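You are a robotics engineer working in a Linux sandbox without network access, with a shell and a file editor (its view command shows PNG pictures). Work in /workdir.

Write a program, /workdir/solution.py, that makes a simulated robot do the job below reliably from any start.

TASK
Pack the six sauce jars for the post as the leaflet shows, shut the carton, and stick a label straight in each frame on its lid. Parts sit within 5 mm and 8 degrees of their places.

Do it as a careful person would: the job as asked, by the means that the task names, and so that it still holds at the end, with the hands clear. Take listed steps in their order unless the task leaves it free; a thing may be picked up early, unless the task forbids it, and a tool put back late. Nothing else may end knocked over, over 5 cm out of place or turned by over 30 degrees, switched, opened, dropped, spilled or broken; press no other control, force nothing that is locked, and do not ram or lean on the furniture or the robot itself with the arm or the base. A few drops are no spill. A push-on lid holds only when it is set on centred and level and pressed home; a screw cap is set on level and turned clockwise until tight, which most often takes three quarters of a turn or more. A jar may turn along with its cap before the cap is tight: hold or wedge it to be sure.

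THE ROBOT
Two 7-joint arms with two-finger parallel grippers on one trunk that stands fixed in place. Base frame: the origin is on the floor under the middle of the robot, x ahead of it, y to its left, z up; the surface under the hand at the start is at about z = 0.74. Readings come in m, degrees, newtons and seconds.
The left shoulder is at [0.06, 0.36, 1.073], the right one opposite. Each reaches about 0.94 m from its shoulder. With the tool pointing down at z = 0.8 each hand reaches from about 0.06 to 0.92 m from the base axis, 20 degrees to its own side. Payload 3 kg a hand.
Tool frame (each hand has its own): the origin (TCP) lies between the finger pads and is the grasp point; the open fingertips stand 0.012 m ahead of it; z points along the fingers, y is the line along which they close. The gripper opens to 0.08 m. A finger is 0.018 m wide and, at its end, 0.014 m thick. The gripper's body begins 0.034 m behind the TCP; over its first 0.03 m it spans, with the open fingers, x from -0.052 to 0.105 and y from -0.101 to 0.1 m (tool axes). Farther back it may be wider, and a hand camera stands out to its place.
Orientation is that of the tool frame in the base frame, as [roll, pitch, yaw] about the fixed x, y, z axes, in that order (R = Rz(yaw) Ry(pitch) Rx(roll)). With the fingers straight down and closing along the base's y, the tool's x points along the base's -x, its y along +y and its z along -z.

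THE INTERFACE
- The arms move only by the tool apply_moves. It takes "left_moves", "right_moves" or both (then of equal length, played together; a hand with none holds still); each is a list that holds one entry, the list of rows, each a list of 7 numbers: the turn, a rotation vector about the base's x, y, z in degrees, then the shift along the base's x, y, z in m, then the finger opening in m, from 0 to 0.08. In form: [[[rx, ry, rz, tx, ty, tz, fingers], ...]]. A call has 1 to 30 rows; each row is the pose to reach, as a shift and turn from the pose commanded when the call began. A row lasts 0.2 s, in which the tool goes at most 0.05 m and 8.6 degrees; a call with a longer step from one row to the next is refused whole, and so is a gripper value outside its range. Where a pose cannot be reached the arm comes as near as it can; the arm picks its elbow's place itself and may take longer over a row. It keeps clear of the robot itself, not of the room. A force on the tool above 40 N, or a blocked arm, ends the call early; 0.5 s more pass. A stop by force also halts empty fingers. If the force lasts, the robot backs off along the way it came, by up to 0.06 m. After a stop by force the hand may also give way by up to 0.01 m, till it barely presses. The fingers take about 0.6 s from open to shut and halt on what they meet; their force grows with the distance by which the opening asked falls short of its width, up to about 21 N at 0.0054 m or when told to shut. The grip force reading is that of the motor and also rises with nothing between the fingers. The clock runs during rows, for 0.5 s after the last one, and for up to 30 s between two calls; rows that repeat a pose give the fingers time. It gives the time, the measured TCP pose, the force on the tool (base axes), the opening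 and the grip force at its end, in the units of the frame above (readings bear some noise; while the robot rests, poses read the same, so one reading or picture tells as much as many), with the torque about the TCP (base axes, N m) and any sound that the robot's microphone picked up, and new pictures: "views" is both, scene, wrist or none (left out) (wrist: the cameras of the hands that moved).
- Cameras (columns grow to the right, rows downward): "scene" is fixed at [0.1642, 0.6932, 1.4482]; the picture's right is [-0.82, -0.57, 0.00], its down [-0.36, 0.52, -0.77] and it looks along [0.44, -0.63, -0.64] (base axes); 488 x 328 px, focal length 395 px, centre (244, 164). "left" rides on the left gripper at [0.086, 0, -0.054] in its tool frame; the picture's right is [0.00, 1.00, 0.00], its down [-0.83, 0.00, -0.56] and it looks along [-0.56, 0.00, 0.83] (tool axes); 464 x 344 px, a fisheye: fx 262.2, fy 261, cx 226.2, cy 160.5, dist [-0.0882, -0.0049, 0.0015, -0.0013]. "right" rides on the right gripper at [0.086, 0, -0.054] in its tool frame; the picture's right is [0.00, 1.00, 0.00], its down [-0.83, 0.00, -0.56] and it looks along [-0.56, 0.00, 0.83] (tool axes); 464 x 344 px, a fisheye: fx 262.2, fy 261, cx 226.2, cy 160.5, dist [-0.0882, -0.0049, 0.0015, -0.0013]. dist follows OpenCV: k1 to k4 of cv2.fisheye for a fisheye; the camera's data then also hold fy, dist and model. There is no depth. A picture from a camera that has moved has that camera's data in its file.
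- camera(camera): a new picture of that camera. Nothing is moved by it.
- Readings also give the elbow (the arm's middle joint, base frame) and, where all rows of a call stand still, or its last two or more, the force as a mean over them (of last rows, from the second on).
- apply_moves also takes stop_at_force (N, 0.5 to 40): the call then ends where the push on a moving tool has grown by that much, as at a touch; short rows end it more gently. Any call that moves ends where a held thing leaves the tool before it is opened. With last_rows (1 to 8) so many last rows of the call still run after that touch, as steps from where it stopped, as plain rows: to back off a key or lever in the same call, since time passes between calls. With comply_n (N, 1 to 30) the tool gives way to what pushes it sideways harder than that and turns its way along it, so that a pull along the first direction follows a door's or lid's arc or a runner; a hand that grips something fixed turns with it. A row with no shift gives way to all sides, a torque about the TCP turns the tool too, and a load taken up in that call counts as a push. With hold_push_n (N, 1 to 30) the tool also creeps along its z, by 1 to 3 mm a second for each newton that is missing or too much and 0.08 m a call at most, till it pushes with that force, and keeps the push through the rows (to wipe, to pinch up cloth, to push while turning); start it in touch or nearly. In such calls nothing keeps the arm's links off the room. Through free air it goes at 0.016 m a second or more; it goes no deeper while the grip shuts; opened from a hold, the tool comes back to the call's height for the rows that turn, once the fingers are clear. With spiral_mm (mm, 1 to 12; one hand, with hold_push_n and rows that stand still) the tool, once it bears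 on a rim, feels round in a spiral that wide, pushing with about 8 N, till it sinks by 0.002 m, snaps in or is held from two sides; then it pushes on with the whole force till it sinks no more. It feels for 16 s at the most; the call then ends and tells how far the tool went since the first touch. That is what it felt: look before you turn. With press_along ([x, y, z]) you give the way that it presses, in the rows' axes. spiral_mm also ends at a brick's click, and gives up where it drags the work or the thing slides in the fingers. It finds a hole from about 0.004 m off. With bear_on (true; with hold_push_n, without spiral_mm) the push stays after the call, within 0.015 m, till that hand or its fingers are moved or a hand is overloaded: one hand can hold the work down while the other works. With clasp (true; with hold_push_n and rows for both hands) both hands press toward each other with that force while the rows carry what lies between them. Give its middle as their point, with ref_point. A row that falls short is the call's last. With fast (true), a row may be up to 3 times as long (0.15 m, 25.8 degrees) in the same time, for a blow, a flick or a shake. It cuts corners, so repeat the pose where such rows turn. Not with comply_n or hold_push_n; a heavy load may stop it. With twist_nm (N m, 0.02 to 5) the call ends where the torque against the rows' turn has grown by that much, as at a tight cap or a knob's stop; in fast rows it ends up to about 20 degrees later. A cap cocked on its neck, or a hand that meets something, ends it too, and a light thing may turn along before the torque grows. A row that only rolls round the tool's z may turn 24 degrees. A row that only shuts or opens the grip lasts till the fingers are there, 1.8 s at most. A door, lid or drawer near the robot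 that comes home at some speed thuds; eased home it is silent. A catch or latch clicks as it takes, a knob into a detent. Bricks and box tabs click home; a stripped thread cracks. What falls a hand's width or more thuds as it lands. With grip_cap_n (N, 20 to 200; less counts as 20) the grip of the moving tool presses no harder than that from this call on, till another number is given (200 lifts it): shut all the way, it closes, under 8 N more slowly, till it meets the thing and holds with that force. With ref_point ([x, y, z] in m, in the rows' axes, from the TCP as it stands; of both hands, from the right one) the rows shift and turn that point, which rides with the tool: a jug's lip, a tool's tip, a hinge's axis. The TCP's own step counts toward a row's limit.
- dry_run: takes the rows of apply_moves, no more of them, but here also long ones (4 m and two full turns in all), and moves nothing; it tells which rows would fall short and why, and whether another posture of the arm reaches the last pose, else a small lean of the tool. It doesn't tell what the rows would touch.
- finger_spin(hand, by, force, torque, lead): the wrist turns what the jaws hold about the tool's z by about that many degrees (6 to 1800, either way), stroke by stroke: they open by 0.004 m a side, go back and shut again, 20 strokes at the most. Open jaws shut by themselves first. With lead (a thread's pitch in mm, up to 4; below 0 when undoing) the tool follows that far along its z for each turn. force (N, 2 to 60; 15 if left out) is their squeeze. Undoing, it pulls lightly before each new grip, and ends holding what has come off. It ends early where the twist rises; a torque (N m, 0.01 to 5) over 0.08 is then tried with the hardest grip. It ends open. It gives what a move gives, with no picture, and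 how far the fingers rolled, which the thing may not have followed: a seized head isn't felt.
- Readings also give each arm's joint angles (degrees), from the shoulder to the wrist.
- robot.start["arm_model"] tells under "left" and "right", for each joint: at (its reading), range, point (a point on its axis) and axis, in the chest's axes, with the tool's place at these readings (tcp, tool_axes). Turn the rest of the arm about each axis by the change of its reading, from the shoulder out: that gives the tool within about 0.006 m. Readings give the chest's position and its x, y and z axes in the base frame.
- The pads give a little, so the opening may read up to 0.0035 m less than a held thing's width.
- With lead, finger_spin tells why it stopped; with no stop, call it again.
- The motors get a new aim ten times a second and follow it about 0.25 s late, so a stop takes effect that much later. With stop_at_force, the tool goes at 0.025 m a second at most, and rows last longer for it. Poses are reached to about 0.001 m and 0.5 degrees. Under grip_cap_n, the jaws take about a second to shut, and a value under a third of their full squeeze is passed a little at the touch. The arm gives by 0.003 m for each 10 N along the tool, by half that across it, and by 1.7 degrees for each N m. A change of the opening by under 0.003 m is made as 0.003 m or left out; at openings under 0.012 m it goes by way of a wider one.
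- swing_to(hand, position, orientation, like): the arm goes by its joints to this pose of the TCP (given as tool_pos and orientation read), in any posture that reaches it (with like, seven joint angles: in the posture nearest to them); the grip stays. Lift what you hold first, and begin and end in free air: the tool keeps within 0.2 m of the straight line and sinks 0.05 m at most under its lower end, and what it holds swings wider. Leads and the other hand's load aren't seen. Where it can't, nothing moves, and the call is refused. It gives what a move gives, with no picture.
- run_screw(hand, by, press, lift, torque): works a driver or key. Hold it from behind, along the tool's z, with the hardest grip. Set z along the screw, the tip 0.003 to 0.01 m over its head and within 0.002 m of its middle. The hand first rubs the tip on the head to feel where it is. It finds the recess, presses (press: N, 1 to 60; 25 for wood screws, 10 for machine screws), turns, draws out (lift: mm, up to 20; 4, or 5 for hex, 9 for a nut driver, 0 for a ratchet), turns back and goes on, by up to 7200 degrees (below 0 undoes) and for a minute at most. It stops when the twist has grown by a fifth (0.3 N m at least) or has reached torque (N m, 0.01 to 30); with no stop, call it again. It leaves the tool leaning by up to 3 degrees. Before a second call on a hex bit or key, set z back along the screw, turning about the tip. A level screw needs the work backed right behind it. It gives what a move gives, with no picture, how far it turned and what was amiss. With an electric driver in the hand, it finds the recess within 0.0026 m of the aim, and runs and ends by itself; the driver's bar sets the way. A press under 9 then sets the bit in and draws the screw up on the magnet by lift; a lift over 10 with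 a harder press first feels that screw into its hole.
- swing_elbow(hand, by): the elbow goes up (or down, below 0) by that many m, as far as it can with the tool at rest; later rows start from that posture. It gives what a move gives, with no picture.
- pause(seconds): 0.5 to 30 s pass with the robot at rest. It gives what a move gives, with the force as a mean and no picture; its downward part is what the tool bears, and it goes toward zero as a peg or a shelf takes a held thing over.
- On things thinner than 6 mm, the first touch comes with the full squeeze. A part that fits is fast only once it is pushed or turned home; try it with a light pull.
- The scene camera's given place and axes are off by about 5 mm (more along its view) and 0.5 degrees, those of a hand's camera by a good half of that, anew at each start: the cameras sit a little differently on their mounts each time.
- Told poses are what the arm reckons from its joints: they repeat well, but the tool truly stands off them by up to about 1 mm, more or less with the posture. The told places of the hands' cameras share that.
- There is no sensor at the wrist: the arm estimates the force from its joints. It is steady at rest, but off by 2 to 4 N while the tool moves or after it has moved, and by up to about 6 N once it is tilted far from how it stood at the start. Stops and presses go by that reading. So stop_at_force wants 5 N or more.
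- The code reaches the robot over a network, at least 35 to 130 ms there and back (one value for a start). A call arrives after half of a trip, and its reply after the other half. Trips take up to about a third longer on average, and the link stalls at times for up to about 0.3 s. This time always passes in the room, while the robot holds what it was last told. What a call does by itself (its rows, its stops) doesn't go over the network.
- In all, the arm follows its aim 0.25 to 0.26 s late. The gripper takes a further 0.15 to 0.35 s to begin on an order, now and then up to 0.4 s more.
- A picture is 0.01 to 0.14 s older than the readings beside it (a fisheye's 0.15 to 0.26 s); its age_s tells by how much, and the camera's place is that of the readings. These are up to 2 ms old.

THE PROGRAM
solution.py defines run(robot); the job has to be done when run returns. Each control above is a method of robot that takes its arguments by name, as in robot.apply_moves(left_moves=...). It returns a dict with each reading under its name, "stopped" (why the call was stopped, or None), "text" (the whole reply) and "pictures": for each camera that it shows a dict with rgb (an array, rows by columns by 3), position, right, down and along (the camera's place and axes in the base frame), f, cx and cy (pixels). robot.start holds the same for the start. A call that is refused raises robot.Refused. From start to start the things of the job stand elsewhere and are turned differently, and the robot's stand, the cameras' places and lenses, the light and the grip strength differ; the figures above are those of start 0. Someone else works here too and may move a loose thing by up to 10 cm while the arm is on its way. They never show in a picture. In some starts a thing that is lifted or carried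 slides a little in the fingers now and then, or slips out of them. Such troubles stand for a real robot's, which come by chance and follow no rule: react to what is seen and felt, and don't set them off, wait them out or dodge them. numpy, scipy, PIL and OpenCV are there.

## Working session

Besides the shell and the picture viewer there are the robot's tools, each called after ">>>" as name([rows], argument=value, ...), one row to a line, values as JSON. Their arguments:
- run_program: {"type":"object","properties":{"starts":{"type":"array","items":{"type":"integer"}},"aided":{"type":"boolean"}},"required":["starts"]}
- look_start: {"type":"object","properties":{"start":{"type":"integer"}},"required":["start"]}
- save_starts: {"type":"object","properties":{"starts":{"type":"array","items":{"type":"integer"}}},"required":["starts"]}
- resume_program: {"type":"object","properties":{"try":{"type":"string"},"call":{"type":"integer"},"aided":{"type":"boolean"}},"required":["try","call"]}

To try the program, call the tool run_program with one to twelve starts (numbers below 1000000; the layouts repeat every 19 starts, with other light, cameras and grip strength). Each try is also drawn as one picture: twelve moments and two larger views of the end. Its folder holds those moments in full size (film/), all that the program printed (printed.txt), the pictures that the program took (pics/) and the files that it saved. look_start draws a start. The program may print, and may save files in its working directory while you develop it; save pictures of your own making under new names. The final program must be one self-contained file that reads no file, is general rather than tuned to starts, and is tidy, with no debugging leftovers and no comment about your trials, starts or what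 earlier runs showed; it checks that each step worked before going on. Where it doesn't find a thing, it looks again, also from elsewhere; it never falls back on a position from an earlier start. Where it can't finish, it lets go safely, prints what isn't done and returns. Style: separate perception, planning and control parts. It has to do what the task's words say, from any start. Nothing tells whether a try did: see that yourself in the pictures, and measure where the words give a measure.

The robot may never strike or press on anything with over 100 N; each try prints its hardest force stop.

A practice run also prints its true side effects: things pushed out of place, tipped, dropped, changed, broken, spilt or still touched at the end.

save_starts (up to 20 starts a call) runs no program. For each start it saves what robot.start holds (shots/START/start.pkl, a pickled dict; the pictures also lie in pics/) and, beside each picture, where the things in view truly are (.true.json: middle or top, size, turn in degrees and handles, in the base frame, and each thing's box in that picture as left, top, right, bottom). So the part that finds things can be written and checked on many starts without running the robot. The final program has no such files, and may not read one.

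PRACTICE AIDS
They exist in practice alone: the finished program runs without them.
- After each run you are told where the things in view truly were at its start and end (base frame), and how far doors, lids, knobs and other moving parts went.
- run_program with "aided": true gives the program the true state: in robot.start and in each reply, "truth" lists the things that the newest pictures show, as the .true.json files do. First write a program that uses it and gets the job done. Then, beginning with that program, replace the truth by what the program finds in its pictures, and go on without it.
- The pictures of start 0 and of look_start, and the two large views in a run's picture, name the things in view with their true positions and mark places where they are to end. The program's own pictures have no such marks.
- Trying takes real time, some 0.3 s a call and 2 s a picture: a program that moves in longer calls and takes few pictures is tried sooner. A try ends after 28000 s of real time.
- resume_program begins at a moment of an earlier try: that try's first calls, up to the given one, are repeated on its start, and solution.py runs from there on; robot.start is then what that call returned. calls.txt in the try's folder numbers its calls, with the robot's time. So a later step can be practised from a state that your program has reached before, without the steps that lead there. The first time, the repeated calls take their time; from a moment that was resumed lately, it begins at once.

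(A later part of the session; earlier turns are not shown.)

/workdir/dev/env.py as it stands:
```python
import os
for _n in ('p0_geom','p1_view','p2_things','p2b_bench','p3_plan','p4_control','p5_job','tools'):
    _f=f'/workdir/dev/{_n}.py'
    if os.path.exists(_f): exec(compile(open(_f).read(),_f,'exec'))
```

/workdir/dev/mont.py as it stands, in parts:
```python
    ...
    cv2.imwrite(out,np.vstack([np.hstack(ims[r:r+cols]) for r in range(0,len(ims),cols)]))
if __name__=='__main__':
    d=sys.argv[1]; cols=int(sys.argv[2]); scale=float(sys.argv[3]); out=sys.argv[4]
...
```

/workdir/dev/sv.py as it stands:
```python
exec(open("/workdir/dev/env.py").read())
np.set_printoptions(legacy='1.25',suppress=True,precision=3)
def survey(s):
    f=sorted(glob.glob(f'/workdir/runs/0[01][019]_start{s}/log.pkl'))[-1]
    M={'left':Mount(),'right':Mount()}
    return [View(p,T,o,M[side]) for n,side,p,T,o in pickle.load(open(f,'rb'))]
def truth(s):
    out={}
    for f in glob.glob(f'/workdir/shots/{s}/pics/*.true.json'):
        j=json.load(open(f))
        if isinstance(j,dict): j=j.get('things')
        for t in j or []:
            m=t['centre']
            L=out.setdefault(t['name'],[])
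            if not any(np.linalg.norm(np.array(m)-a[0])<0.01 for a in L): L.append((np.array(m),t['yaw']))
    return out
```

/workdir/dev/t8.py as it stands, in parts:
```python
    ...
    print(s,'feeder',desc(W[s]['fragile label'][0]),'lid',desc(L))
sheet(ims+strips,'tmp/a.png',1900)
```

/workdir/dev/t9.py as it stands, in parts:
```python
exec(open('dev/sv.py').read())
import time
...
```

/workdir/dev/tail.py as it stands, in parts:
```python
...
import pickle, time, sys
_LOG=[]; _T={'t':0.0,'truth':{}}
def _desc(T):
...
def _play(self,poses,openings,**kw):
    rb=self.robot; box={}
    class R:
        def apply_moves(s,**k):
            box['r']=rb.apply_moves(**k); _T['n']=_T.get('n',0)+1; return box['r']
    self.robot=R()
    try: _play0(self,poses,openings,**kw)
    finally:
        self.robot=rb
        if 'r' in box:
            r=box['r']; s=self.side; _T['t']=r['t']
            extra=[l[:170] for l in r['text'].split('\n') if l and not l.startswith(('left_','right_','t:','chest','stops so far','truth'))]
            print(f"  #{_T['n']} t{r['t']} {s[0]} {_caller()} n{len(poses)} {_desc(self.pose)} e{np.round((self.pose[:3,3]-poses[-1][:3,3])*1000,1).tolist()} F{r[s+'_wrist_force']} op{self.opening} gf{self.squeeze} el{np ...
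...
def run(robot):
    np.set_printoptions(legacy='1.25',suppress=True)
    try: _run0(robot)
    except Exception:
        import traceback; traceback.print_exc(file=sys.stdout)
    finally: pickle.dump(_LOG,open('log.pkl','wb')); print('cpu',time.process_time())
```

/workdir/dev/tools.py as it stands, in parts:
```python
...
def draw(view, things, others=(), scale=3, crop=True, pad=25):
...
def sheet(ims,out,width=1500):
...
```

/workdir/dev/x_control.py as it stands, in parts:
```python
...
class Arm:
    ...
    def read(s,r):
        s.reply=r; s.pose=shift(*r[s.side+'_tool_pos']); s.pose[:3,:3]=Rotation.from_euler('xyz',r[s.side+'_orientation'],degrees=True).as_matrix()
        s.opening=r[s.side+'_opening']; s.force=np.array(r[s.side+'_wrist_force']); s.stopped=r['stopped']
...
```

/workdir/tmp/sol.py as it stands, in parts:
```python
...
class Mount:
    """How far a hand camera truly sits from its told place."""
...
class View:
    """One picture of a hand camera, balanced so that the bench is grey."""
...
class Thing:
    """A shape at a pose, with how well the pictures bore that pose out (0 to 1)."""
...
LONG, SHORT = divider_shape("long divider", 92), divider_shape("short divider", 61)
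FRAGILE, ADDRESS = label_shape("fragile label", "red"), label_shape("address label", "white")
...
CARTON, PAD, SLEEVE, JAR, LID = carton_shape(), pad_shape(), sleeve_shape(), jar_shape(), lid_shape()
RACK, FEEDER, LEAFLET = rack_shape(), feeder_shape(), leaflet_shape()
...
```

>>> run_program(starts=[0,1,5,13], aided=true)

```text
start 0: the program ran to its end; ended at 98 s after 43 calls; force stops 0; side effects: none; picture: runs/013_start0/film.png
truly, at the start (base frame, m): jar carton middle [0.654, -0.001, 0.763], turned -90.0 degrees; foam pad middle [0.455, 0.018, 0.745], turned -100.0 degrees; long divider middle [0.535, 0.299, 0.764], turned -101.0 degrees; short divider middle [0.493, 0.307, 0.764], turned -101.0 degrees; short divider middle [0.452, 0.315, 0.764], turned -101.0 degrees; net sleeve middle [0.396, -0.159, 0.764], turned 85.0 degrees; sauce jar middle [0.586, -0.164, 0.775], turned -130.0 degrees; net sleeve middle [0.418, -0.246, 0.764], turned 107.0 degrees; sauce jar middle [0.59, -0.252, 0.775], turned -111.0 degrees; net sleeve middle [0.418, -0.33, 0.764], turned 124.0 degrees; sauce jar middle [0.586, -0.343, 0.775], turned -97.0 degrees; net sleeve middle [0.497, -0.129, 0.764], turned 118.0 degrees; sauce jar middle [0.698, -0.167, 0.775], turned -67.0 degrees; net sleeve middle [0.501, -0.212, 0.764], turned 170.0 degrees; sauce jar middle [0.708, -0.243, 0.775], turned -36.0 degrees; net sleeve middle [0.516, -0.337, 0.764], turned -172.0 degrees
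truly, at the end (base frame, m): jar carton middle [0.654, -0.001, 0.763], turned -90.0 degrees; foam pad middle [0.57, -0.046, 0.792], turned 28.0 degrees; long divider middle [0.535, 0.299, 0.764], turned -101.0 degrees; short divider middle [0.493, 0.307, 0.764], turned -101.0 degrees; short divider middle [0.452, 0.315, 0.764], turned -101.0 degrees; net sleeve middle [0.396, -0.159, 0.764], turned 85.0 degrees; sauce jar middle [0.586, -0.164, 0.775], turned -130.0 degrees; net sleeve middle [0.418, -0.246, 0.764], turned 107.0 degrees; sauce jar middle [0.59, -0.252, 0.775], turned -111.0 degrees; net sleeve middle [0.418, -0.33, 0.764], turned 124.0 degrees; sauce jar middle [0.586, -0.343, 0.775], turned -97.0 degrees; net sleeve middle [0.497, -0.129, 0.764], turned 118.0 degrees; sauce jar middle [0.698, -0.167, 0.775], turned -67.0 degrees; net sleeve middle [0.501, -0.212, 0.764], turned 170.0 degrees; sauce jar middle [0.708, -0.243, 0.775], turned -36.0 degrees; net sleeve middle [0.516, -0.337, 0.764], turned -172.0 degrees
nts allow a turn about the tool's z of: [210.0, -150.0]"]
  #38 PIC 15 l view_of<locate<insert
    confirm carton -> False sup 0.00/0 [652.9 -1.8 740.0 | 0.0 0.0 -90.3] moved [0.0 0.0 0.0 | 0.0 0.0 0.0] TRUE-est [1.1, 0.8, 0.0] yaw 0.3
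    search carton -> False sup 0.00/0 [652.9 -1.8 740.0 | 0.0 0.0 -90.3] moved [0.0 0.0 0.0 | 0.0 0.0 0.0] TRUE-est [1.1, 0.8, 0.0] yaw 0.3
  #39 t85.4 l move<travel<view_of n14 [655.2 92.2 950.3 | -179.8 -0.2 88.5] e[0.0, -0.1, -0.0] F[-0.3, -0.2, -0.8] op0.0254 gf5.8 el[0.25, 0.27, 1.32] ["left joints allow a turn about the tool's z of: [150.0, -210.0]"]
  #40 PIC 16 l view_of<locate<insert
    confirm carton -> False sup 0.00/0 [652.9 -1.8 740.0 | 0.0 0.0 -90.3] moved [0.0 0.0 0.0 | 0.0 0.0 0.0] TRUE-est [1.1, 0.8, 0.0] yaw 0.3
    search carton -> False sup 0.00/0 [652.9 -1.8 740.0 | 0.0 0.0 -90.3] moved [0.0 0.0 0.0 | 0.0 0.0 0.0] TRUE-est [1.1, 0.8, 0.0] yaw 0.3
  #41 t91.1 l move<travel<view_of n23 [569.4 -47.0 950.1 | 179.8 0.1 -151.3] e[-0.8, -0.1, -0.2] F[0.0, 1.6, 0.6] op0.0254 gf6.6 el[0.2, 0.2, 1.32] ["left joints allow a turn about the tool's z of: [300.0, -80.0]"]
  #42 PIC 17 l view_of<locate<insert
    confirm carton -> False sup 0.00/0 [652.9 -1.8 740.0 | 0.0 0.0 -90.3] moved [0.0 0.0 0.0 | 0.0 0.0 0.0] TRUE-est [1.1, 0.8, 0.0] yaw 0.3
    search carton -> False sup 0.00/0 [652.9 -1.8 740.0 | 0.0 0.0 -90.3] moved [0.0 0.0 0.0 | 0.0 0.0 0.0] TRUE-est [1.1, 0.8, 0.0] yaw 0.3
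Not done: the foam pad and what follows, as the carton cannot be found.
  #43 t98.2 l move<travel<rest n30 [419.3 500.0 1039.7 | -179.7 -0.1 179.9] e[-0.7, 0.0, -0.3] F[0.6, -0.4, 0.4] op0.0799 gf0.1 el[-0.04, 0.48, 1.36] ["left joints allow a turn about the tool's z of: [240.0, -130.0]", 'heard: thud']
Traceback (most recent call last):
  File "solution.py", line 1592, in run
    try: _run0(robot)
         ~~~~~^^^^^^^
  File "solution.py", line 1521, in run
    packer.rest(arm)
    ~~~~~~~~~~~^^^^^
  File "solution.py", line 1227, in rest
    self.travel(arm, rest_pose(arm.side), WIDE_OPEN)
    ~~~~~~~~~~~^^^^^^^^^^^^^^^^^^^^^^^^^^^^^^^^^^^^^
  File "solution.py", line 1223, in travel
    arm.move(*route, pace=CRUISE if arm.load is None else CARRY, opening=opening)
    ~~~~~~~~^^^^^^^^^^^^^^^^^^^^^^^^^^^^^^^^^^^^^^^^^^^^^^^^^^^^^^^^^^^^^^^^^^^^^
  File "solution.py", line 1156, in move
    raise Setback(f"the {self.load.shape.name} slipped out of the fingers")
<run_path>.Setback: the foam pad slipped out of the fingers
cpu 14.418297499

start 1: the program ran to its end; ended at 115 s after 59 calls; force stops 0; side effects: none; picture: runs/013_start1/film.png
truly, at the start (base frame, m): jar carton middle [0.665, -0.011, 0.763], turned -1.0 degrees; foam pad middle [0.472, -0.018, 0.745], turned 100.0 degrees; long divider middle [0.555, 0.204, 0.764], turned -87.0 degrees; short divider middle [0.513, 0.202, 0.764], turned -87.0 degrees; short divider middle [0.471, 0.2, 0.764], turned -87.0 degrees; net sleeve middle [0.477, -0.163, 0.764], turned 79.0 degrees; sauce jar middle [0.648, -0.286, 0.775], turned -92.0 degrees; net sleeve middle [0.446, -0.24, 0.764], turned -178.0 degrees; sauce jar middle [0.752, -0.244, 0.775], turned 94.0 degrees;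 net sleeve middle [0.464, -0.327, 0.764], turned 129.0 degrees; sauce jar middle [0.656, -0.366, 0.775], turned -43.0 degrees; net sleeve middle [0.737, -0.135, 0.764], turned 167.0 degrees; sauce jar middle [0.651, -0.212, 0.775], turned 140.0 degrees; net sleeve middle [0.568, -0.251, 0.764], turned 180.0 degrees; sauce jar middle [0.867, -0.311, 0.775], turned 71.0 degrees; net sleeve middle [0.548, -0.339, 0.764], turned 172.0 degrees
truly, at the end (base frame, m): jar carton middle [0.665, -0.011, 0.763], turned -1.0 degrees; foam pad middle [0.473, -0.018, 0.745], turned 100.0 degrees; long divider middle [0.555, 0.204, 0.764], turned -87.0 degrees; short divider middle [0.513, 0.202, 0.764], turned -87.0 degrees; short divider middle [0.471, 0.2, 0.764], turned -87.0 degrees; net sleeve middle [0.477, -0.163, 0.764], turned 79.0 degrees; sauce jar middle [0.648, -0.286, 0.775], turned -92.0 degrees; net sleeve middle [0.446, -0.24, 0.764], turned -178.0 degrees; sauce jar middle [0.752, -0.244, 0.775], turned 94.0 degrees; net sleeve middle [0.464, -0.327, 0.764], turned 129.0 degrees; sauce jar middle [0.656, -0.366, 0.775], turned -43.0 degrees; net sleeve middle [0.737, -0.135, 0.764], turned 167.0 degrees; sauce jar middle [0.651, -0.212, 0.775], turned 140.0 degrees; net sleeve middle [0.568, -0.251, 0.764], turned 180.0 degrees; sauce jar middle [0.867, -0.311, 0.775], turned 71.0 degrees; net sleeve middle [0.548, -0.339, 0.764], turned 172.0 degrees
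l view_of<locate<pick
    confirm foam pad -> False sup 0.29/96 [472.6 -18.1 759.8 | 0.0 0.2 -80.5] moved [0.0 0.0 0.0 | 0.0 0.0 0.0] TRUE-est [0.4, 0.2, -19.8] yaw 0.5
    search foam pad -> False sup 0.29/96 [472.6 -18.1 759.8 | 0.0 0.2 -80.5] moved [0.0 0.0 0.0 | 0.0 0.0 0.0] TRUE-est [0.4, 0.2, -19.8] yaw 0.5
  #46 t94.7 l move<travel<sweep n13 [430.1 249.6 1044.5 | 180.0 -10.0 179.8] e[0.1, -0.4, -0.5] F[1.2, -0.4, 0.6] op0.0794 gf0.0 el[0.03, 0.39, 1.4] ["left joints allow a turn about the tool's z of: [280.0, -110.0]"]
  #47 PIC 18 l sweep<locate<pick
  #48 t97.4 l move<travel<sweep n10 [579.8 99.5 1044.8 | -179.9 -5.2 -180.0] e[-0.2, -0.5, -0.2] F[1.0, 0.0, 0.7] op0.0794 gf0.0 el[0.18, 0.3, 1.37] ["left joints allow a turn about the tool's z of: [230.0, -90.0]"]
  #49 PIC 19 l sweep<locate<pick
  #50 t99.9 l move<travel<sweep n9 [720.1 340.6 1044.8 | 179.8 -0.3 179.9] e[0.1, 0.6, -0.2] F[1.0, -0.6, 0.1] op0.0794 gf0.1 el[0.25, 0.33, 1.34] ["left joints allow a turn about the tool's z of: [210.0, -140.0]"]
  #51 PIC 20 l sweep<locate<pick
  #52 t103.2 l move<travel<rest n13 [420.2 500.0 1040.4 | -179.9 0.1 179.9] e[0.2, 0.0, 0.4] F[1.5, -0.2, 0.6] op0.0794 gf0.1 el[-0.03, 0.4, 1.39] ["left joints allow a turn about the tool's z of: [240.0, -140.0]"]
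  #53 t106.2 r move<travel<sweep n12 [409.6 -179.6 1044.7 | -180.0 -10.2 -179.9] e[-0.4, 0.4, -0.3] F[0.2, -0.2, -0.4] op0.0802 gf0.1 el[-0.02, -0.22, 1.36] ["right joints allow a turn about the tool's z of: [140.0, -230.0]"]
  #54 PIC 21 r sweep<locate<pick
  #55 t109.0 r move<travel<sweep n10 [719.6 -199.7 1045.5 | -179.9 0.0 -179.7] e[-0.4, 0.3, 0.5] F[-0.1, -0.8, 0.7] op0.0802 gf0.1 el[0.24, -0.2, 1.29] ["right joints allow a turn about the tool's z of: [130.0, -210.0]"]
  #56 PIC 22 r sweep<locate<pick
  #57 t111.5 r move<travel<sweep n9 [559.6 -299.9 1045.0 | -180.0 -5.0 -179.9] e[-0.4, 0.1, 0.0] F[0.7, -0.2, -0.2] op0.0802 gf0.1 el[0.12, -0.27, 1.38] ["right joints allow a turn about the tool's z of: [150.0, -210.0]"]
  #58 PIC 23 r sweep<locate<pick
    search foam pad -> False sup 0.29/96 [472.6 -18.1 759.8 | 0.0 0.2 -80.5] moved [0.0 0.0 0.0 | 0.0 0.0 0.0] TRUE-est [0.4, 0.2, -19.8] yaw 0.5
Not done: the foam pad and what follows, as the foam pad cannot be found.
  #59 t115.4 r move<travel<rest n10 [420.2 -459.5 1040.4 | -179.9 0.1 179.8] e[0.2, 0.5, 0.4] F[-0.6, 0.1, 0.2] op0.0802 gf0.0 el[0.03, -0.21, 1.36] ["right joints allow a turn about the tool's z of: [180.0, -240.0]"]
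cpu 15.750319399

start 5: the program ran to its end; ended at 157 s after 67 calls; force stops 0; side effects: none; picture: runs/013_start5/film.png
truly, at the start (base frame, m): jar carton middle [0.56, 0.106, 0.763], turned -89.0 degrees; foam pad middle [0.403, 0.077, 0.745], turned -95.0 degrees; long divider middle [0.385, 0.38, 0.764], turned -90.0 degrees; short divider middle [0.343, 0.38, 0.764], turned -90.0 degrees; short divider middle [0.301, 0.38, 0.764], turned -90.0 degrees; net sleeve middle [0.29, -0.066, 0.764], turned 90.0 degrees; sauce jar middle [0.538, -0.063, 0.775], turned -95.0 degrees; net sleeve middle [0.315, -0.142, 0.764], turned 88.0 degrees; sauce jar middle [0.496, -0.188, 0.775], turned -88.0 degrees; net sleeve middle [0.259, -0.228, 0.764], turned -28.0 degrees; sauce jar middle [0.486, -0.266, 0.775], turned -64.0 degrees; net sleeve middle [0.407, -0.224, 0.764], turned -82.0 degrees; sauce jar middle [0.618, -0.051, 0.775], turned -83.0 degrees; net sleeve middle [0.405, -0.124, 0.764], turned 136.0 degrees; sauce jar middle [0.59, -0.17, 0.775], turned 97.0 degrees; net sleeve middle [0.672, -0.235, 0.764], turned 52.0 degrees
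truly, at the end (base frame, m): jar carton middle [0.56, 0.106, 0.763], turned -89.0 degrees; foam pad middle [0.558, 0.106, 0.749], turned -89.0 degrees; long divider middle [0.385, 0.38, 0.764], turned -90.0 degrees; short divider middle [0.343, 0.38, 0.764], turned -90.0 degrees; short divider middle [0.301, 0.38, 0.764], turned -90.0 degrees; net sleeve middle [0.29, -0.066, 0.764], turned 90.0 degrees; sauce jar middle [0.538, -0.063, 0.775], turned -95.0 degrees; net sleeve middle [0.315, -0.142, 0.764], turned 88.0 degrees; sauce jar middle [0.496, -0.188, 0.775], turned -88.0 degrees; net sleeve middle [0.259, -0.228, 0.764], turned -28.0 degrees; sauce jar middle [0.486, -0.266, 0.775], turned -64.0 degrees; net sleeve middle [0.407, -0.224, 0.764], turned -82.0 degrees; sauce jar middle [0.618, -0.051, 0.775], turned -83.0 degrees; net sleeve middle [0.405, -0.124, 0.764], turned 136.0 degrees; sauce jar middle [0.59, -0.17, 0.775], turned 97.0 degrees; net sleeve middle [0.672, -0.235, 0.764], turned 52.0 degrees
79.9 0.0 179.8] e[-0.2, 0.2, 0.1] F[-0.3, 0.8, -1.4] op0.0801 gf0.1 el[0.02, -0.22, 1.37] ["right joints allow a turn about the tool's z of: [180.0, -240.0]"]
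  #61 t139.9 r move<travel<insert n16 [407.0 -53.1 992.4 | -179.9 21.0 -133.7] e[0.4, 0.1, -0.1] F[0.9, -0.4, -1.9] op0.0801 gf0.0 el[-0.05, -0.24, 1.36] ["right joints allow a turn about the tool's z of: [170.0, -250.0]"]
  #62 t142.2 l move<aim_at<insert n8 [559.2 106.3 835.1 | 179.9 0.1 91.0] e[0.0, -0.1, 0.1] F[-0.1, -0.8, 0.4] op0.0251 gf6.3 el[0.25, 0.28, 1.33] ["left joints allow a turn about the tool's z of: [180.0, -210.0]"]
  #63 PIC 23 l aim_at<insert<pack
  #64 PIC 24 r aim_at<insert<pack
    refit_held foam pad -> None sup 0.36/149 [559.2 106.3 818.1 | 0.1 -0.1 -89.0] moved [0.0 0.0 0.0 | 0.0 0.0 0.0] TRUE-est [-0.2, -0.3, -0.1] yaw -0.0
    refit_held carton -> None sup 0.75/149 [559.1 106.3 740.0 | 0.0 -0.0 -88.7] TRUE-est [0.9, -0.3, 0.0] yaw -0.3
Trying again: the foam pad cannot be seen over its place.
  #65 t146.5 l move<back_off<pack n8 [559.5 106.7 865.1 | 179.9 0.1 91.0] e[0.3, 0.4, 0.1] F[-0.6, -0.8, 1.4] op0.0251 gf6.4 el[0.23, 0.29, 1.34] ["left joints allow a turn about the tool's z of: [180.0, -210.0]"]
  #66 t150.3 r move<travel<rest n16 [419.8 -460.1 1040.4 | -179.9 -0.1 -180.0] e[-0.2, -0.1, 0.4] F[-0.7, -0.4, -1.9] op0.0801 gf0.0 el[0.02, -0.22, 1.37] ["right joints allow a turn about the tool's z of: [180.0, -240.0]"]
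Not done: the foam pad and what follows, as the foam pad could not be put in its place.
  #67 t156.6 l move<travel<rest n27 [419.9 500.0 1039.7 | 179.9 0.1 179.9] e[-0.1, 0.0, -0.3] F[-0.1, -0.5, -0.2] op0.0796 gf0.0 el[-0.01, 0.36, 1.39] ["left joints allow a turn about the tool's z of: [240.0, -190.0]", 'heard: thud']
Traceback (most recent call last):
  File "solution.py", line 1592, in run
    try: _run0(robot)
         ~~~~~^^^^^^^
  File "solution.py", line 1521, in run
    packer.rest(arm)
    ~~~~~~~~~~~^^^^^
  File "solution.py", line 1227, in rest
    self.travel(arm, rest_pose(arm.side), WIDE_OPEN)
    ~~~~~~~~~~~^^^^^^^^^^^^^^^^^^^^^^^^^^^^^^^^^^^^^
  File "solution.py", line 1223, in travel
    arm.move(*route, pace=CRUISE if arm.load is None else CARRY, opening=opening)
    ~~~~~~~~^^^^^^^^^^^^^^^^^^^^^^^^^^^^^^^^^^^^^^^^^^^^^^^^^^^^^^^^^^^^^^^^^^^^^
  File "solution.py", line 1156, in move
    raise Setback(f"the {self.load.shape.name} slipped out of the fingers")
<run_path>.Setback: the foam pad slipped out of the fingers
cpu 21.697962899

start 13: the program ran to its end; ended at 96 s after 43 calls; force stops 0; side effects: none; picture: runs/013_start13/film.png
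truly, at the start (base frame, m): jar carton middle [0.626, 0.053, 0.763], turned -95.0 degrees; foam pad middle [0.428, 0.075, 0.745], turned -100.0 degrees; long divider middle [0.44, 0.285, 0.764], turned -100.0 degrees; short divider middle [0.399, 0.292, 0.764], turned -100.0 degrees; short divider middle [0.357, 0.299, 0.764], turned -100.0 degrees; net sleeve middle [0.375, -0.087, 0.764], turned 94.0 degrees; sauce jar middle [0.548, -0.115, 0.775], turned -140.0 degrees; net sleeve middle [0.36, -0.169, 0.764], turned -153.0 degrees; sauce jar middle [0.547, -0.196, 0.775], turned -117.0 degrees; net sleeve middle [0.368, -0.28, 0.764], turned 124.0 degrees; sauce jar middle [0.585, -0.269, 0.775], turned 169.0 degrees; net sleeve middle [0.465, -0.11, 0.764], turned -8.0 degrees; sauce jar middle [0.661, -0.098, 0.775], turned -65.0 degrees; net sleeve middle [0.454, -0.197, 0.764], turned 155.0 degrees; sauce jar middle [0.695, -0.218, 0.775], turned -77.0 degrees; net sleeve middle [0.713, -0.292, 0.764], turned 6.0 degrees
truly, at the end (base frame, m): jar carton middle [0.626, 0.053, 0.763], turned -95.0 degrees; foam pad middle [0.542, 0.002, 0.785], turned 33.0 degrees; long divider middle [0.44, 0.285, 0.764], turned -100.0 degrees; short divider middle [0.399, 0.292, 0.764], turned -100.0 degrees; short divider middle [0.357, 0.299, 0.764], turned -100.0 degrees; net sleeve middle [0.375, -0.087, 0.764], turned 94.0 degrees; sauce jar middle [0.548, -0.115, 0.775], turned -140.0 degrees; net sleeve middle [0.36, -0.169, 0.764], turned -153.0 degrees; sauce jar middle [0.547, -0.196, 0.775], turned -117.0 degrees; net sleeve middle [0.368, -0.28, 0.764], turned 124.0 degrees; sauce jar middle [0.585, -0.269, 0.775], turned 169.0 degrees; net sleeve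 middle [0.465, -0.11, 0.764], turned -8.0 degrees; sauce jar middle [0.661, -0.098, 0.775], turned -65.0 degrees; net sleeve middle [0.454, -0.197, 0.764], turned 155.0 degrees; sauce jar middle [0.695, -0.218, 0.775], turned -77.0 degrees; net sleeve middle [0.713, -0.292, 0.764], turned 6.0 degrees
 allow a turn about the tool's z of: [210.0, -120.0]"]
  #38 PIC 15 l view_of<locate<insert
    confirm carton -> False sup 0.00/0 [625.4 51.3 740.0 | 0.0 0.0 -94.6] moved [0.0 0.0 0.0 | 0.0 0.0 0.0] TRUE-est [0.6, 1.7, 0.0] yaw -0.4
    search carton -> False sup 0.00/0 [625.4 51.3 740.0 | 0.0 0.0 -94.6] moved [0.0 0.0 0.0 | 0.0 0.0 0.0] TRUE-est [0.6, 1.7, 0.0] yaw -0.4
  #39 t83.5 l move<travel<view_of n12 [623.1 145.4 950.5 | -179.8 -0.2 91.8] e[-0.1, -0.0, 0.2] F[1.7, 1.2, -0.4] op0.0252 gf5.6 el[0.22, 0.3, 1.35] ["left joints allow a turn about the tool's z of: [150.0, -220.0]"]
  #40 PIC 16 l view_of<locate<insert
    confirm carton -> False sup 0.00/0 [625.4 51.3 740.0 | 0.0 0.0 -94.6] moved [0.0 0.0 0.0 | 0.0 0.0 0.0] TRUE-est [0.6, 1.7, 0.0] yaw -0.4
    search carton -> False sup 0.00/0 [625.4 51.3 740.0 | 0.0 0.0 -94.6] moved [0.0 0.0 0.0 | 0.0 0.0 0.0] TRUE-est [0.6, 1.7, 0.0] yaw -0.4
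  #41 t89.0 l move<travel<view_of n22 [545.4 2.1 949.8 | 179.9 0.2 -149.0] e[0.4, -0.2, -0.5] F[2.3, 1.4, 0.2] op0.0252 gf6.0 el[0.19, 0.24, 1.35] ["left joints allow a turn about the tool's z of: [310.0, -60.0]"]
  #42 PIC 17 l view_of<locate<insert
    confirm carton -> False sup 0.00/0 [625.4 51.3 740.0 | 0.0 0.0 -94.6] moved [0.0 0.0 0.0 | 0.0 0.0 0.0] TRUE-est [0.6, 1.7, 0.0] yaw -0.4
    search carton -> False sup 0.00/0 [625.4 51.3 740.0 | 0.0 0.0 -94.6] moved [0.0 0.0 0.0 | 0.0 0.0 0.0] TRUE-est [0.6, 1.7, 0.0] yaw -0.4
Not done: the foam pad and what follows, as the carton cannot be found.
  #43 t95.6 l move<travel<rest n28 [419.7 500.9 1039.8 | -179.8 -0.1 -179.8] e[-0.3, 0.9, -0.2] F[0.9, 1.3, 1.5] op0.0801 gf0.0 el[-0.04, 0.46, 1.37] ["left joints allow a turn about the tool's z of: [240.0, -140.0]", 'heard: thud']
Traceback (most recent call last):
  File "solution.py", line 1592, in run
    try: _run0(robot)
         ~~~~~^^^^^^^
  File "solution.py", line 1521, in run
    packer.rest(arm)
    ~~~~~~~~~~~^^^^^
  File "solution.py", line 1227, in rest
    self.travel(arm, rest_pose(arm.side), WIDE_OPEN)
    ~~~~~~~~~~~^^^^^^^^^^^^^^^^^^^^^^^^^^^^^^^^^^^^^
  File "solution.py", line 1223, in travel
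    arm.move(*route, pace=CRUISE if arm.load is None else CARRY, opening=opening)
    ~~~~~~~~^^^^^^^^^^^^^^^^^^^^^^^^^^^^^^^^^^^^^^^^^^^^^^^^^^^^^^^^^^^^^^^^^^^^^
  File "solution.py", line 1156, in move
    raise Setback(f"the {self.load.shape.name} slipped out of the fingers")
<run_path>.Setback: the foam pad slipped out of the fingers
cpu 14.280381799
```

```bash
cd /workdir; python3 - <<'E'
s=open('dev/tail.py').read()
s=s.replace("_LOG=[];","""import builtins
_TR=open('trace.txt','w')
def print(*a,**k):
    builtins.print(*a,file=_TR,flush=True)
    if not str(a[0]).startswith(('  ','Step')): builtins.print(*a)
_LOG=[];""")
s=s.replace("'stops so far','truth'))","'stops so far','truth','left joints allow','right joints allow'))")
s=s.replace("import traceback; traceback.print_exc(file=sys.stdout)","import traceback; print(traceback.format_exc()[-900:])")
open('dev/tail.py','w').write(s)
E
sed -i 's/ \["\(left\|right\) joints allow[^]]*\]"\]//' runs/013_start*/printed.txt; grep -v "stock" runs/013_start1/printed.txt | sed -n 14,62p | cut -c1-230; grep -E "mount|refit" runs/013_start{0,5,13}/printed.txt | cut -c1-220
```

```text
  #19 t42.9 r move<travel<view_of n11 [483.3 -53.4 867.9 | 180.0 0.0 -70.2] e[0.5, 0.3, 0.2] F[-1.6, -0.5, -0.8] op0.0802 gf0.1 el[0.24, -0.33, 1.34]
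  #20 PIC 8 r view_of<calibrate<steps
    mount right [-1.2 2.8 -0.7 | -0.1 -0.1 -0.0] 1.0
  #21 t48.0 r move<travel<rest n22 [420.4 -460.0 1040.1 | -180.0 -0.1 -179.8] e[0.4, 0.0, 0.1] F[-0.3, 0.6, -0.3] op0.0802 gf0.2 el[0.02, -0.24, 1.37]
  #22 t53.2 l move<travel<view_of n23 [486.0 17.9 868.3 | -179.9 0.3 67.5] e[-0.2, -0.2, 0.6] F[1.9, 0.8, 0.4] op0.0802 gf0.0 el[0.21, 0.26, 1.35]
  #23 PIC 9 l view_of<calibrate<steps
  #24 t56.5 l move<travel<view_of n13 [444.2 8.6 867.8 | 179.9 0.3 137.5] e[0.4, -0.1, 0.1] F[0.7, 0.4, 1.0] op0.0802 gf0.0 el[0.18, 0.26, 1.36]
  #25 PIC 10 l view_of<calibrate<steps
  #26 t59.4 l move<travel<view_of n11 [438.4 -34.9 867.7 | 179.8 -0.2 -152.6] e[0.2, -0.5, -0.0] F[1.7, -0.3, 0.5] op0.0802 gf0.1 el[0.18, 0.22, 1.35]
  #27 PIC 11 l view_of<calibrate<steps
    mount left [0.4 1.2 -1.7 | -0.1 0.1 0.0] 1.0
Step: the foam pad.
  #28 t63.8 l move<travel<pick n18 [472.8 -18.1 864.9 | 180.0 -0.2 100.0] e[0.3, 0.1, -0.1] F[0.9, -0.4, 1.7] op0.0479 gf0.1 el[0.21, 0.25, 1.34]
  #29 PIC 12 l locate<pick<pack
    confirm foam pad -> True sup 1.00/96 [472.5 -18.2 740.0 | -0.0 -0.0 99.8] moved [0.0 0.0 -0.0 | 0.0 -0.0 -0.0] TRUE-est [-0.5, 0.2, 0.0] yaw 0.2
  #30 t66.1 l move<pick<pack n8 [472.2 -18.2 785.1 | 180.0 -0.2 100.0] e[-0.3, -0.0, 0.1] F[0.5, -1.2, 1.1] op0.0479 gf0.1 el[0.24, 0.22, 1.3]
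  #31 PIC 13 l pick<pack<steps
    confirm foam pad -> True sup 1.00/74 [472.8 -18.2 740.0 | 0.0 0.0 -80.2] moved [0.1 0.3 -0.0 | 0.0 0.0 0.1] TRUE-est [-0.8, 0.2, 0.0] yaw 0.2
    confirm foam pad -> True sup 1.00/170 [472.7 -18.2 740.0 | 0.0 0.0 -80.2] moved [-0.0 -0.2 -0.0 | 0.0 0.0 -0.0] TRUE-est [-0.7, 0.2, 0.0] yaw 0.2
  #32 t68.7 l move<pick<pack n9 [472.9 -18.0 756.9 | 180.0 -0.2 100.0] e[0.2, 0.2, -0.1] F[0.9, -0.1, 0.9] op0.0479 gf0.1 el[0.26, 0.21, 1.28]
  #33 t70.6 l move_fingers<set_fingers<pick n2 [473.0 -17.9 756.8 | 180.0 -0.2 99.5] e[0.3, 0.2, -0.2] F[1.0, -0.3, 0.7] op0.0243 gf5.1 el[0.26, 0.21, 1.28]
  #34 t71.2 l move<pick<pack n7 [473.1 -17.9 759.1 | 180.0 -0.2 99.5] e[0.3, 0.2, -17.8] F[0.7, -0.1, 0.9] op0.0239 gf1.1 el[0.26, 0.21, 1.29] ["left joints allow a turn about the tool's z of: [210.0, -200.0]", 'stopped in row 1 (
  #35 t73.1 l move<pick<pack n7 [472.6 -18.2 776.8 | 180.0 -0.2 99.5] e[-0.2, -0.1, -0.1] F[0.5, -0.1, 0.1] op0.0236 gf0.0 el[0.25, 0.22, 1.3]
Trying again: the foam pad slipped out of the fingers.
  #36 t74.3 l move_fingers<set_fingers<back_off n2 [472.6 -18.2 776.7 | 180.0 -0.2 99.9] e[-0.1, -0.1, -0.2] F[0.5, -0.2, 0.2] op0.0376 gf0.0 el[0.25, 0.22, 1.3]
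  #37 t78.9 l move<back_off<pack n20 [472.5 -18.3 865.3 | 180.0 -0.2 99.9] e[-0.1, -0.1, 0.3] F[2.0, -0.7, 0.0] op0.0376 gf0.0 el[0.21, 0.25, 1.34]
  #38 t80.0 l move<travel<pick n3 [472.6 -18.3 865.3 | 180.0 -0.2 99.9] e[0.0, -0.1, 0.3] F[1.8, -0.3, -0.3] op0.0475 gf0.1 el[0.21, 0.25, 1.34]
  #39 PIC 14 l locate<pick<pack
    confirm foam pad -> False sup 0.21/91 [472.6 -18.1 759.8 | 0.0 0.2 -80.5] moved [0.0 0.0 0.0 | 0.0 0.0 0.0] TRUE-est [0.4, 0.2, -19.8] yaw 0.5
    search foam pad -> False sup 0.21/91 [472.6 -18.1 759.8 | 0.0 0.2 -80.5] moved [0.0 0.0 0.0 | 0.0 0.0 0.0] TRUE-est [0.4, 0.2, -19.8] yaw 0.5
  #40 t83.2 l move<travel<view_of n11 [402.9 45.6 969.7 | 179.9 0.0 137.4] e[-0.3, 0.1, -0.4] F[0.8, -1.3, 1.1] op0.0794 gf0.1 el[0.09, 0.32, 1.39]
  #41 PIC 15 l view_of<locate<pick
    confirm foam pad -> False sup 0.36/96 [472.6 -18.1 759.8 | 0.0 0.2 -80.5] moved [0.0 0.0 0.0 | 0.0 0.0 0.0] TRUE-est [0.4, 0.2, -19.8] yaw 0.5
    search foam pad -> False sup 0.36/96 [472.6 -18.1 759.8 | 0.0 0.2 -80.5] moved [0.0 0.0 0.0 | 0.0 0.0 0.0] TRUE-est [0.4, 0.2, -19.8] yaw 0.5
  #42 t86.5 l move<travel<view_of n12 [493.1 73.9 970.3 | -179.8 0.1 77.6] e[0.1, 0.1, 0.2] F[0.7, -0.5, 0.6] op0.0794 gf0.1 el[0.14, 0.31, 1.38]
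  #43 PIC 16 l view_of<locate<pick
    confirm foam pad -> False sup 0.39/96 [472.6 -18.1 759.8 | 0.0 0.2 -80.5] moved [0.0 0.0 0.0 | 0.0 0.0 0.0] TRUE-est [0.4, 0.2, -19.8] yaw 0.5
    search foam pad -> False sup 0.39/96 [472.6 -18.1 759.8 | 0.0 0.2 -80.5] moved [0.0 0.0 0.0 | 0.0 0.0 0.0] TRUE-est [0.4, 0.2, -19.8] yaw 0.5
  #44 t91.1 l move<travel<view_of n18 [382.8 -46.4 970.3 | 180.0 0.3 -162.6] e[0.0, 0.0, 0.2] F[1.6, -0.3, 0.5] op0.0794 gf0.0 el[0.12, 0.29, 1.38]
  #45 PIC 17 l view_of<locate<pick
    confirm foam pad -> False sup 0.29/96 [472.6 -18.1 759.8 | 0.0 0.2 -80.5] moved [0.0 0.0 0.0 | 0.0 0.0 0.0] TRUE-est [0.4, 0.2, -19.8] yaw 0.5
    search foam pad -> False sup 0.29/96 [472.6 -18.1 759.8 | 0.0 0.2 -80.5] moved [0.0 0.0 0.0 | 0.0 0.0 0.0] TRUE-est [0.4, 0.2, -19.8] yaw 0.5
  #46 t94.7 l move<travel<sweep n13 [430.1 249.6 1044.5 | 180.0 -10.0 179.8] e[0.1, -0.4, -0.5] F[1.2, -0.4, 0.6] op0.0794 gf0.0 el[0.03, 0.39, 1.4]
  #47 PIC 18 l sweep<locate<pick
  #48 t97.4 l move<travel<sweep n10 [579.8 99.5 1044.8 | -179.9 -5.2 -180.0] e[-0.2, -0.5, -0.2] F[1.0, 0.0, 0.7] op0.0794 gf0.0 el[0.18, 0.3, 1.37]
  #49 PIC 19 l sweep<locate<pick
  #50 t99.9 l move<travel<sweep n9 [720.1 340.6 1044.8 | 179.8 -0.3 179.9] e[0.1, 0.6, -0.2] F[1.0, -0.6, 0.1] op0.0794 gf0.1 el[0.25, 0.33, 1.34]
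  #51 PIC 20 l sweep<locate<pick
  #52 t103.2 l move<travel<rest n13 [420.2 500.0 1040.4 | -179.9 0.1 179.9] e[0.2, 0.0, 0.4] F[1.5, -0.2, 0.6] op0.0794 gf0.1 el[-0.03, 0.4, 1.39]
runs/013_start0/printed.txt:    mount right [-1.8 0.4 -3.0 | 0.2 0.0 0.1] 1.0
runs/013_start0/printed.txt:    mount left [1.3 2.3 -1.3 | -0.2 -0.2 -0.1] 1.0
runs/013_start5/printed.txt:    mount right [0.6 1.5 0.3 | 0.2 -0.0 -0.0] 1.0
runs/013_start5/printed.txt:    mount left [0.6 -3.2 1.4 | 0.2 0.1 0.0] 1.0
runs/013_start5/printed.txt:    refit_held foam pad -> None sup 0.37/149 [560.0 106.3 818.2 | 0.1 -0.1 -88.5] moved [0.0 0.0 0.0 | 0.0 0.0 0.0] TRUE-est [-0.0, -0.3, -0.2] yaw 0.5
runs/013_start5/printed.txt:    refit_held carton -> None sup 0.82/148 [559.6 106.4 740.0 | 0.0 -0.0 -88.6] TRUE-est [0.4, -0.4, 0.0] yaw -0.4
runs/013_start5/printed.txt:    refit_held foam pad -> None sup 0.39/149 [558.9 106.1 817.9 | 0.1 -0.1 -88.5] moved [0.0 0.0 0.0 | 0.0 0.0 0.0] TRUE-est [0.1, -0.1, 0.1] yaw 0.5
runs/013_start5/printed.txt:    refit_held carton -> None sup 0.77/148 [559.2 106.5 740.0 | 0.0 -0.0 -88.7] TRUE-est [0.8, -0.5, 0.0] yaw -0.3
runs/013_start5/printed.txt:    refit_held foam pad -> None sup 0.37/150 [559.0 105.7 817.9 | -0.1 0.4 -88.5] moved [0.0 0.0 0.0 | 0.0 0.0 0.0] TRUE-est [0.0, -0.7, 0.1] yaw 0.5
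runs/013_start5/printed.txt:    refit_held carton -> None sup 0.78/148 [559.2 106.6 740.0 | 0.0 -0.0 -88.7] TRUE-est [0.8, -0.6, 0.0] yaw -0.3
runs/013_start5/printed.txt:    refit_held foam pad -> None sup 0.38/149 [558.8 106.2 817.9 | -0.1 0.3 -88.5] moved [0.0 0.0 0.0 | 0.0 0.0 0.0] TRUE-est [0.2, -0.2, 0.1] yaw 0.5
runs/013_start5/printed.txt:    refit_held carton -> None sup 0.77/150 [559.2 106.4 740.0 | 0.0 -0.0 -88.7] TRUE-est [0.8, -0.4, 0.0] yaw -0.3
runs/013_start5/printed.txt:    refit_held foam pad -> None sup 0.36/149 [559.2 106.3 818.1 | 0.1 -0.1 -89.0] moved [0.0 0.0 0.0 | 0.0 0.0 0.0] TRUE-est [-0.2, -0.3, -0.1] yaw -0.0
runs/013_start5/printed.txt:    refit_held carton -> None sup 0.75/149 [559.1 106.3 740.0 | 0.0 -0.0 -88.7] TRUE-est [0.9, -0.3, 0.0] yaw -0.3
runs/013_start13/printed.txt:    mount right [1.2 -0.4 0.3 | -0.1 -0.0 -0.0] 1.0
runs/013_start13/printed.txt:    mount left [0.3 0.8 -2.6 | 0.2 -0.1 -0.1] 1.0
```

```bash
cd /workdir; cat > dev/see.py <<'E'
# see.py RUN scale idx...  draws the believed things (as of the next picture when idx ends with +) on logged pictures
exec(open('dev/sv.py').read())
SH={s.name:s for s in (CARTON,PAD,RACK,SLEEVE,JAR,LID,FEEDER,LEAFLET,LONG,SHORT,FRAGILE,ADDRESS)}
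def load(run): return pickle.load(open(glob.glob(f'/workdir/runs/{run}/log.pkl')[0],'rb'))
def view_at(L,i):
    n,side,p,T,o,m,ths,tr=L[i]; M=Mount(); M.pose=m; return View(p,T,o,M)
def things_at(L,i): return [Thing(SH[n],p.copy()) for n,p in L[i][6]]
if __name__=='__main__' and sys.argv[0].endswith('see.py'):
    L=load(sys.argv[1]); sc=float(sys.argv[2]); ims=[]
    for a in sys.argv[3:]:
        i=int(a.rstrip('+-')); v=view_at(L,i); ths=[] if a.endswith('-') else things_at(L,min(i+a.count('+'),len(L)-1))
        im=draw(v,[t for t in ths if len(t.shape.points) and t.shape not in (RACK,FEEDER)],ths,scale=2,crop=False)
        im=cv2.resize(im,None,fx=sc/2,fy=sc/2,interpolation=cv2.INTER_AREA)
        cv2.putText(im,f'{i} {L[i][0]} {L[i][1][0]}',(5,16),0,0.5,(0,255,255),1); ims.append(im)
    sheet(ims,'tmp/a.png',1900)
E
python3 dev/see.py 013_start5 2 12 13 23 24
```

```text
(no output)
```

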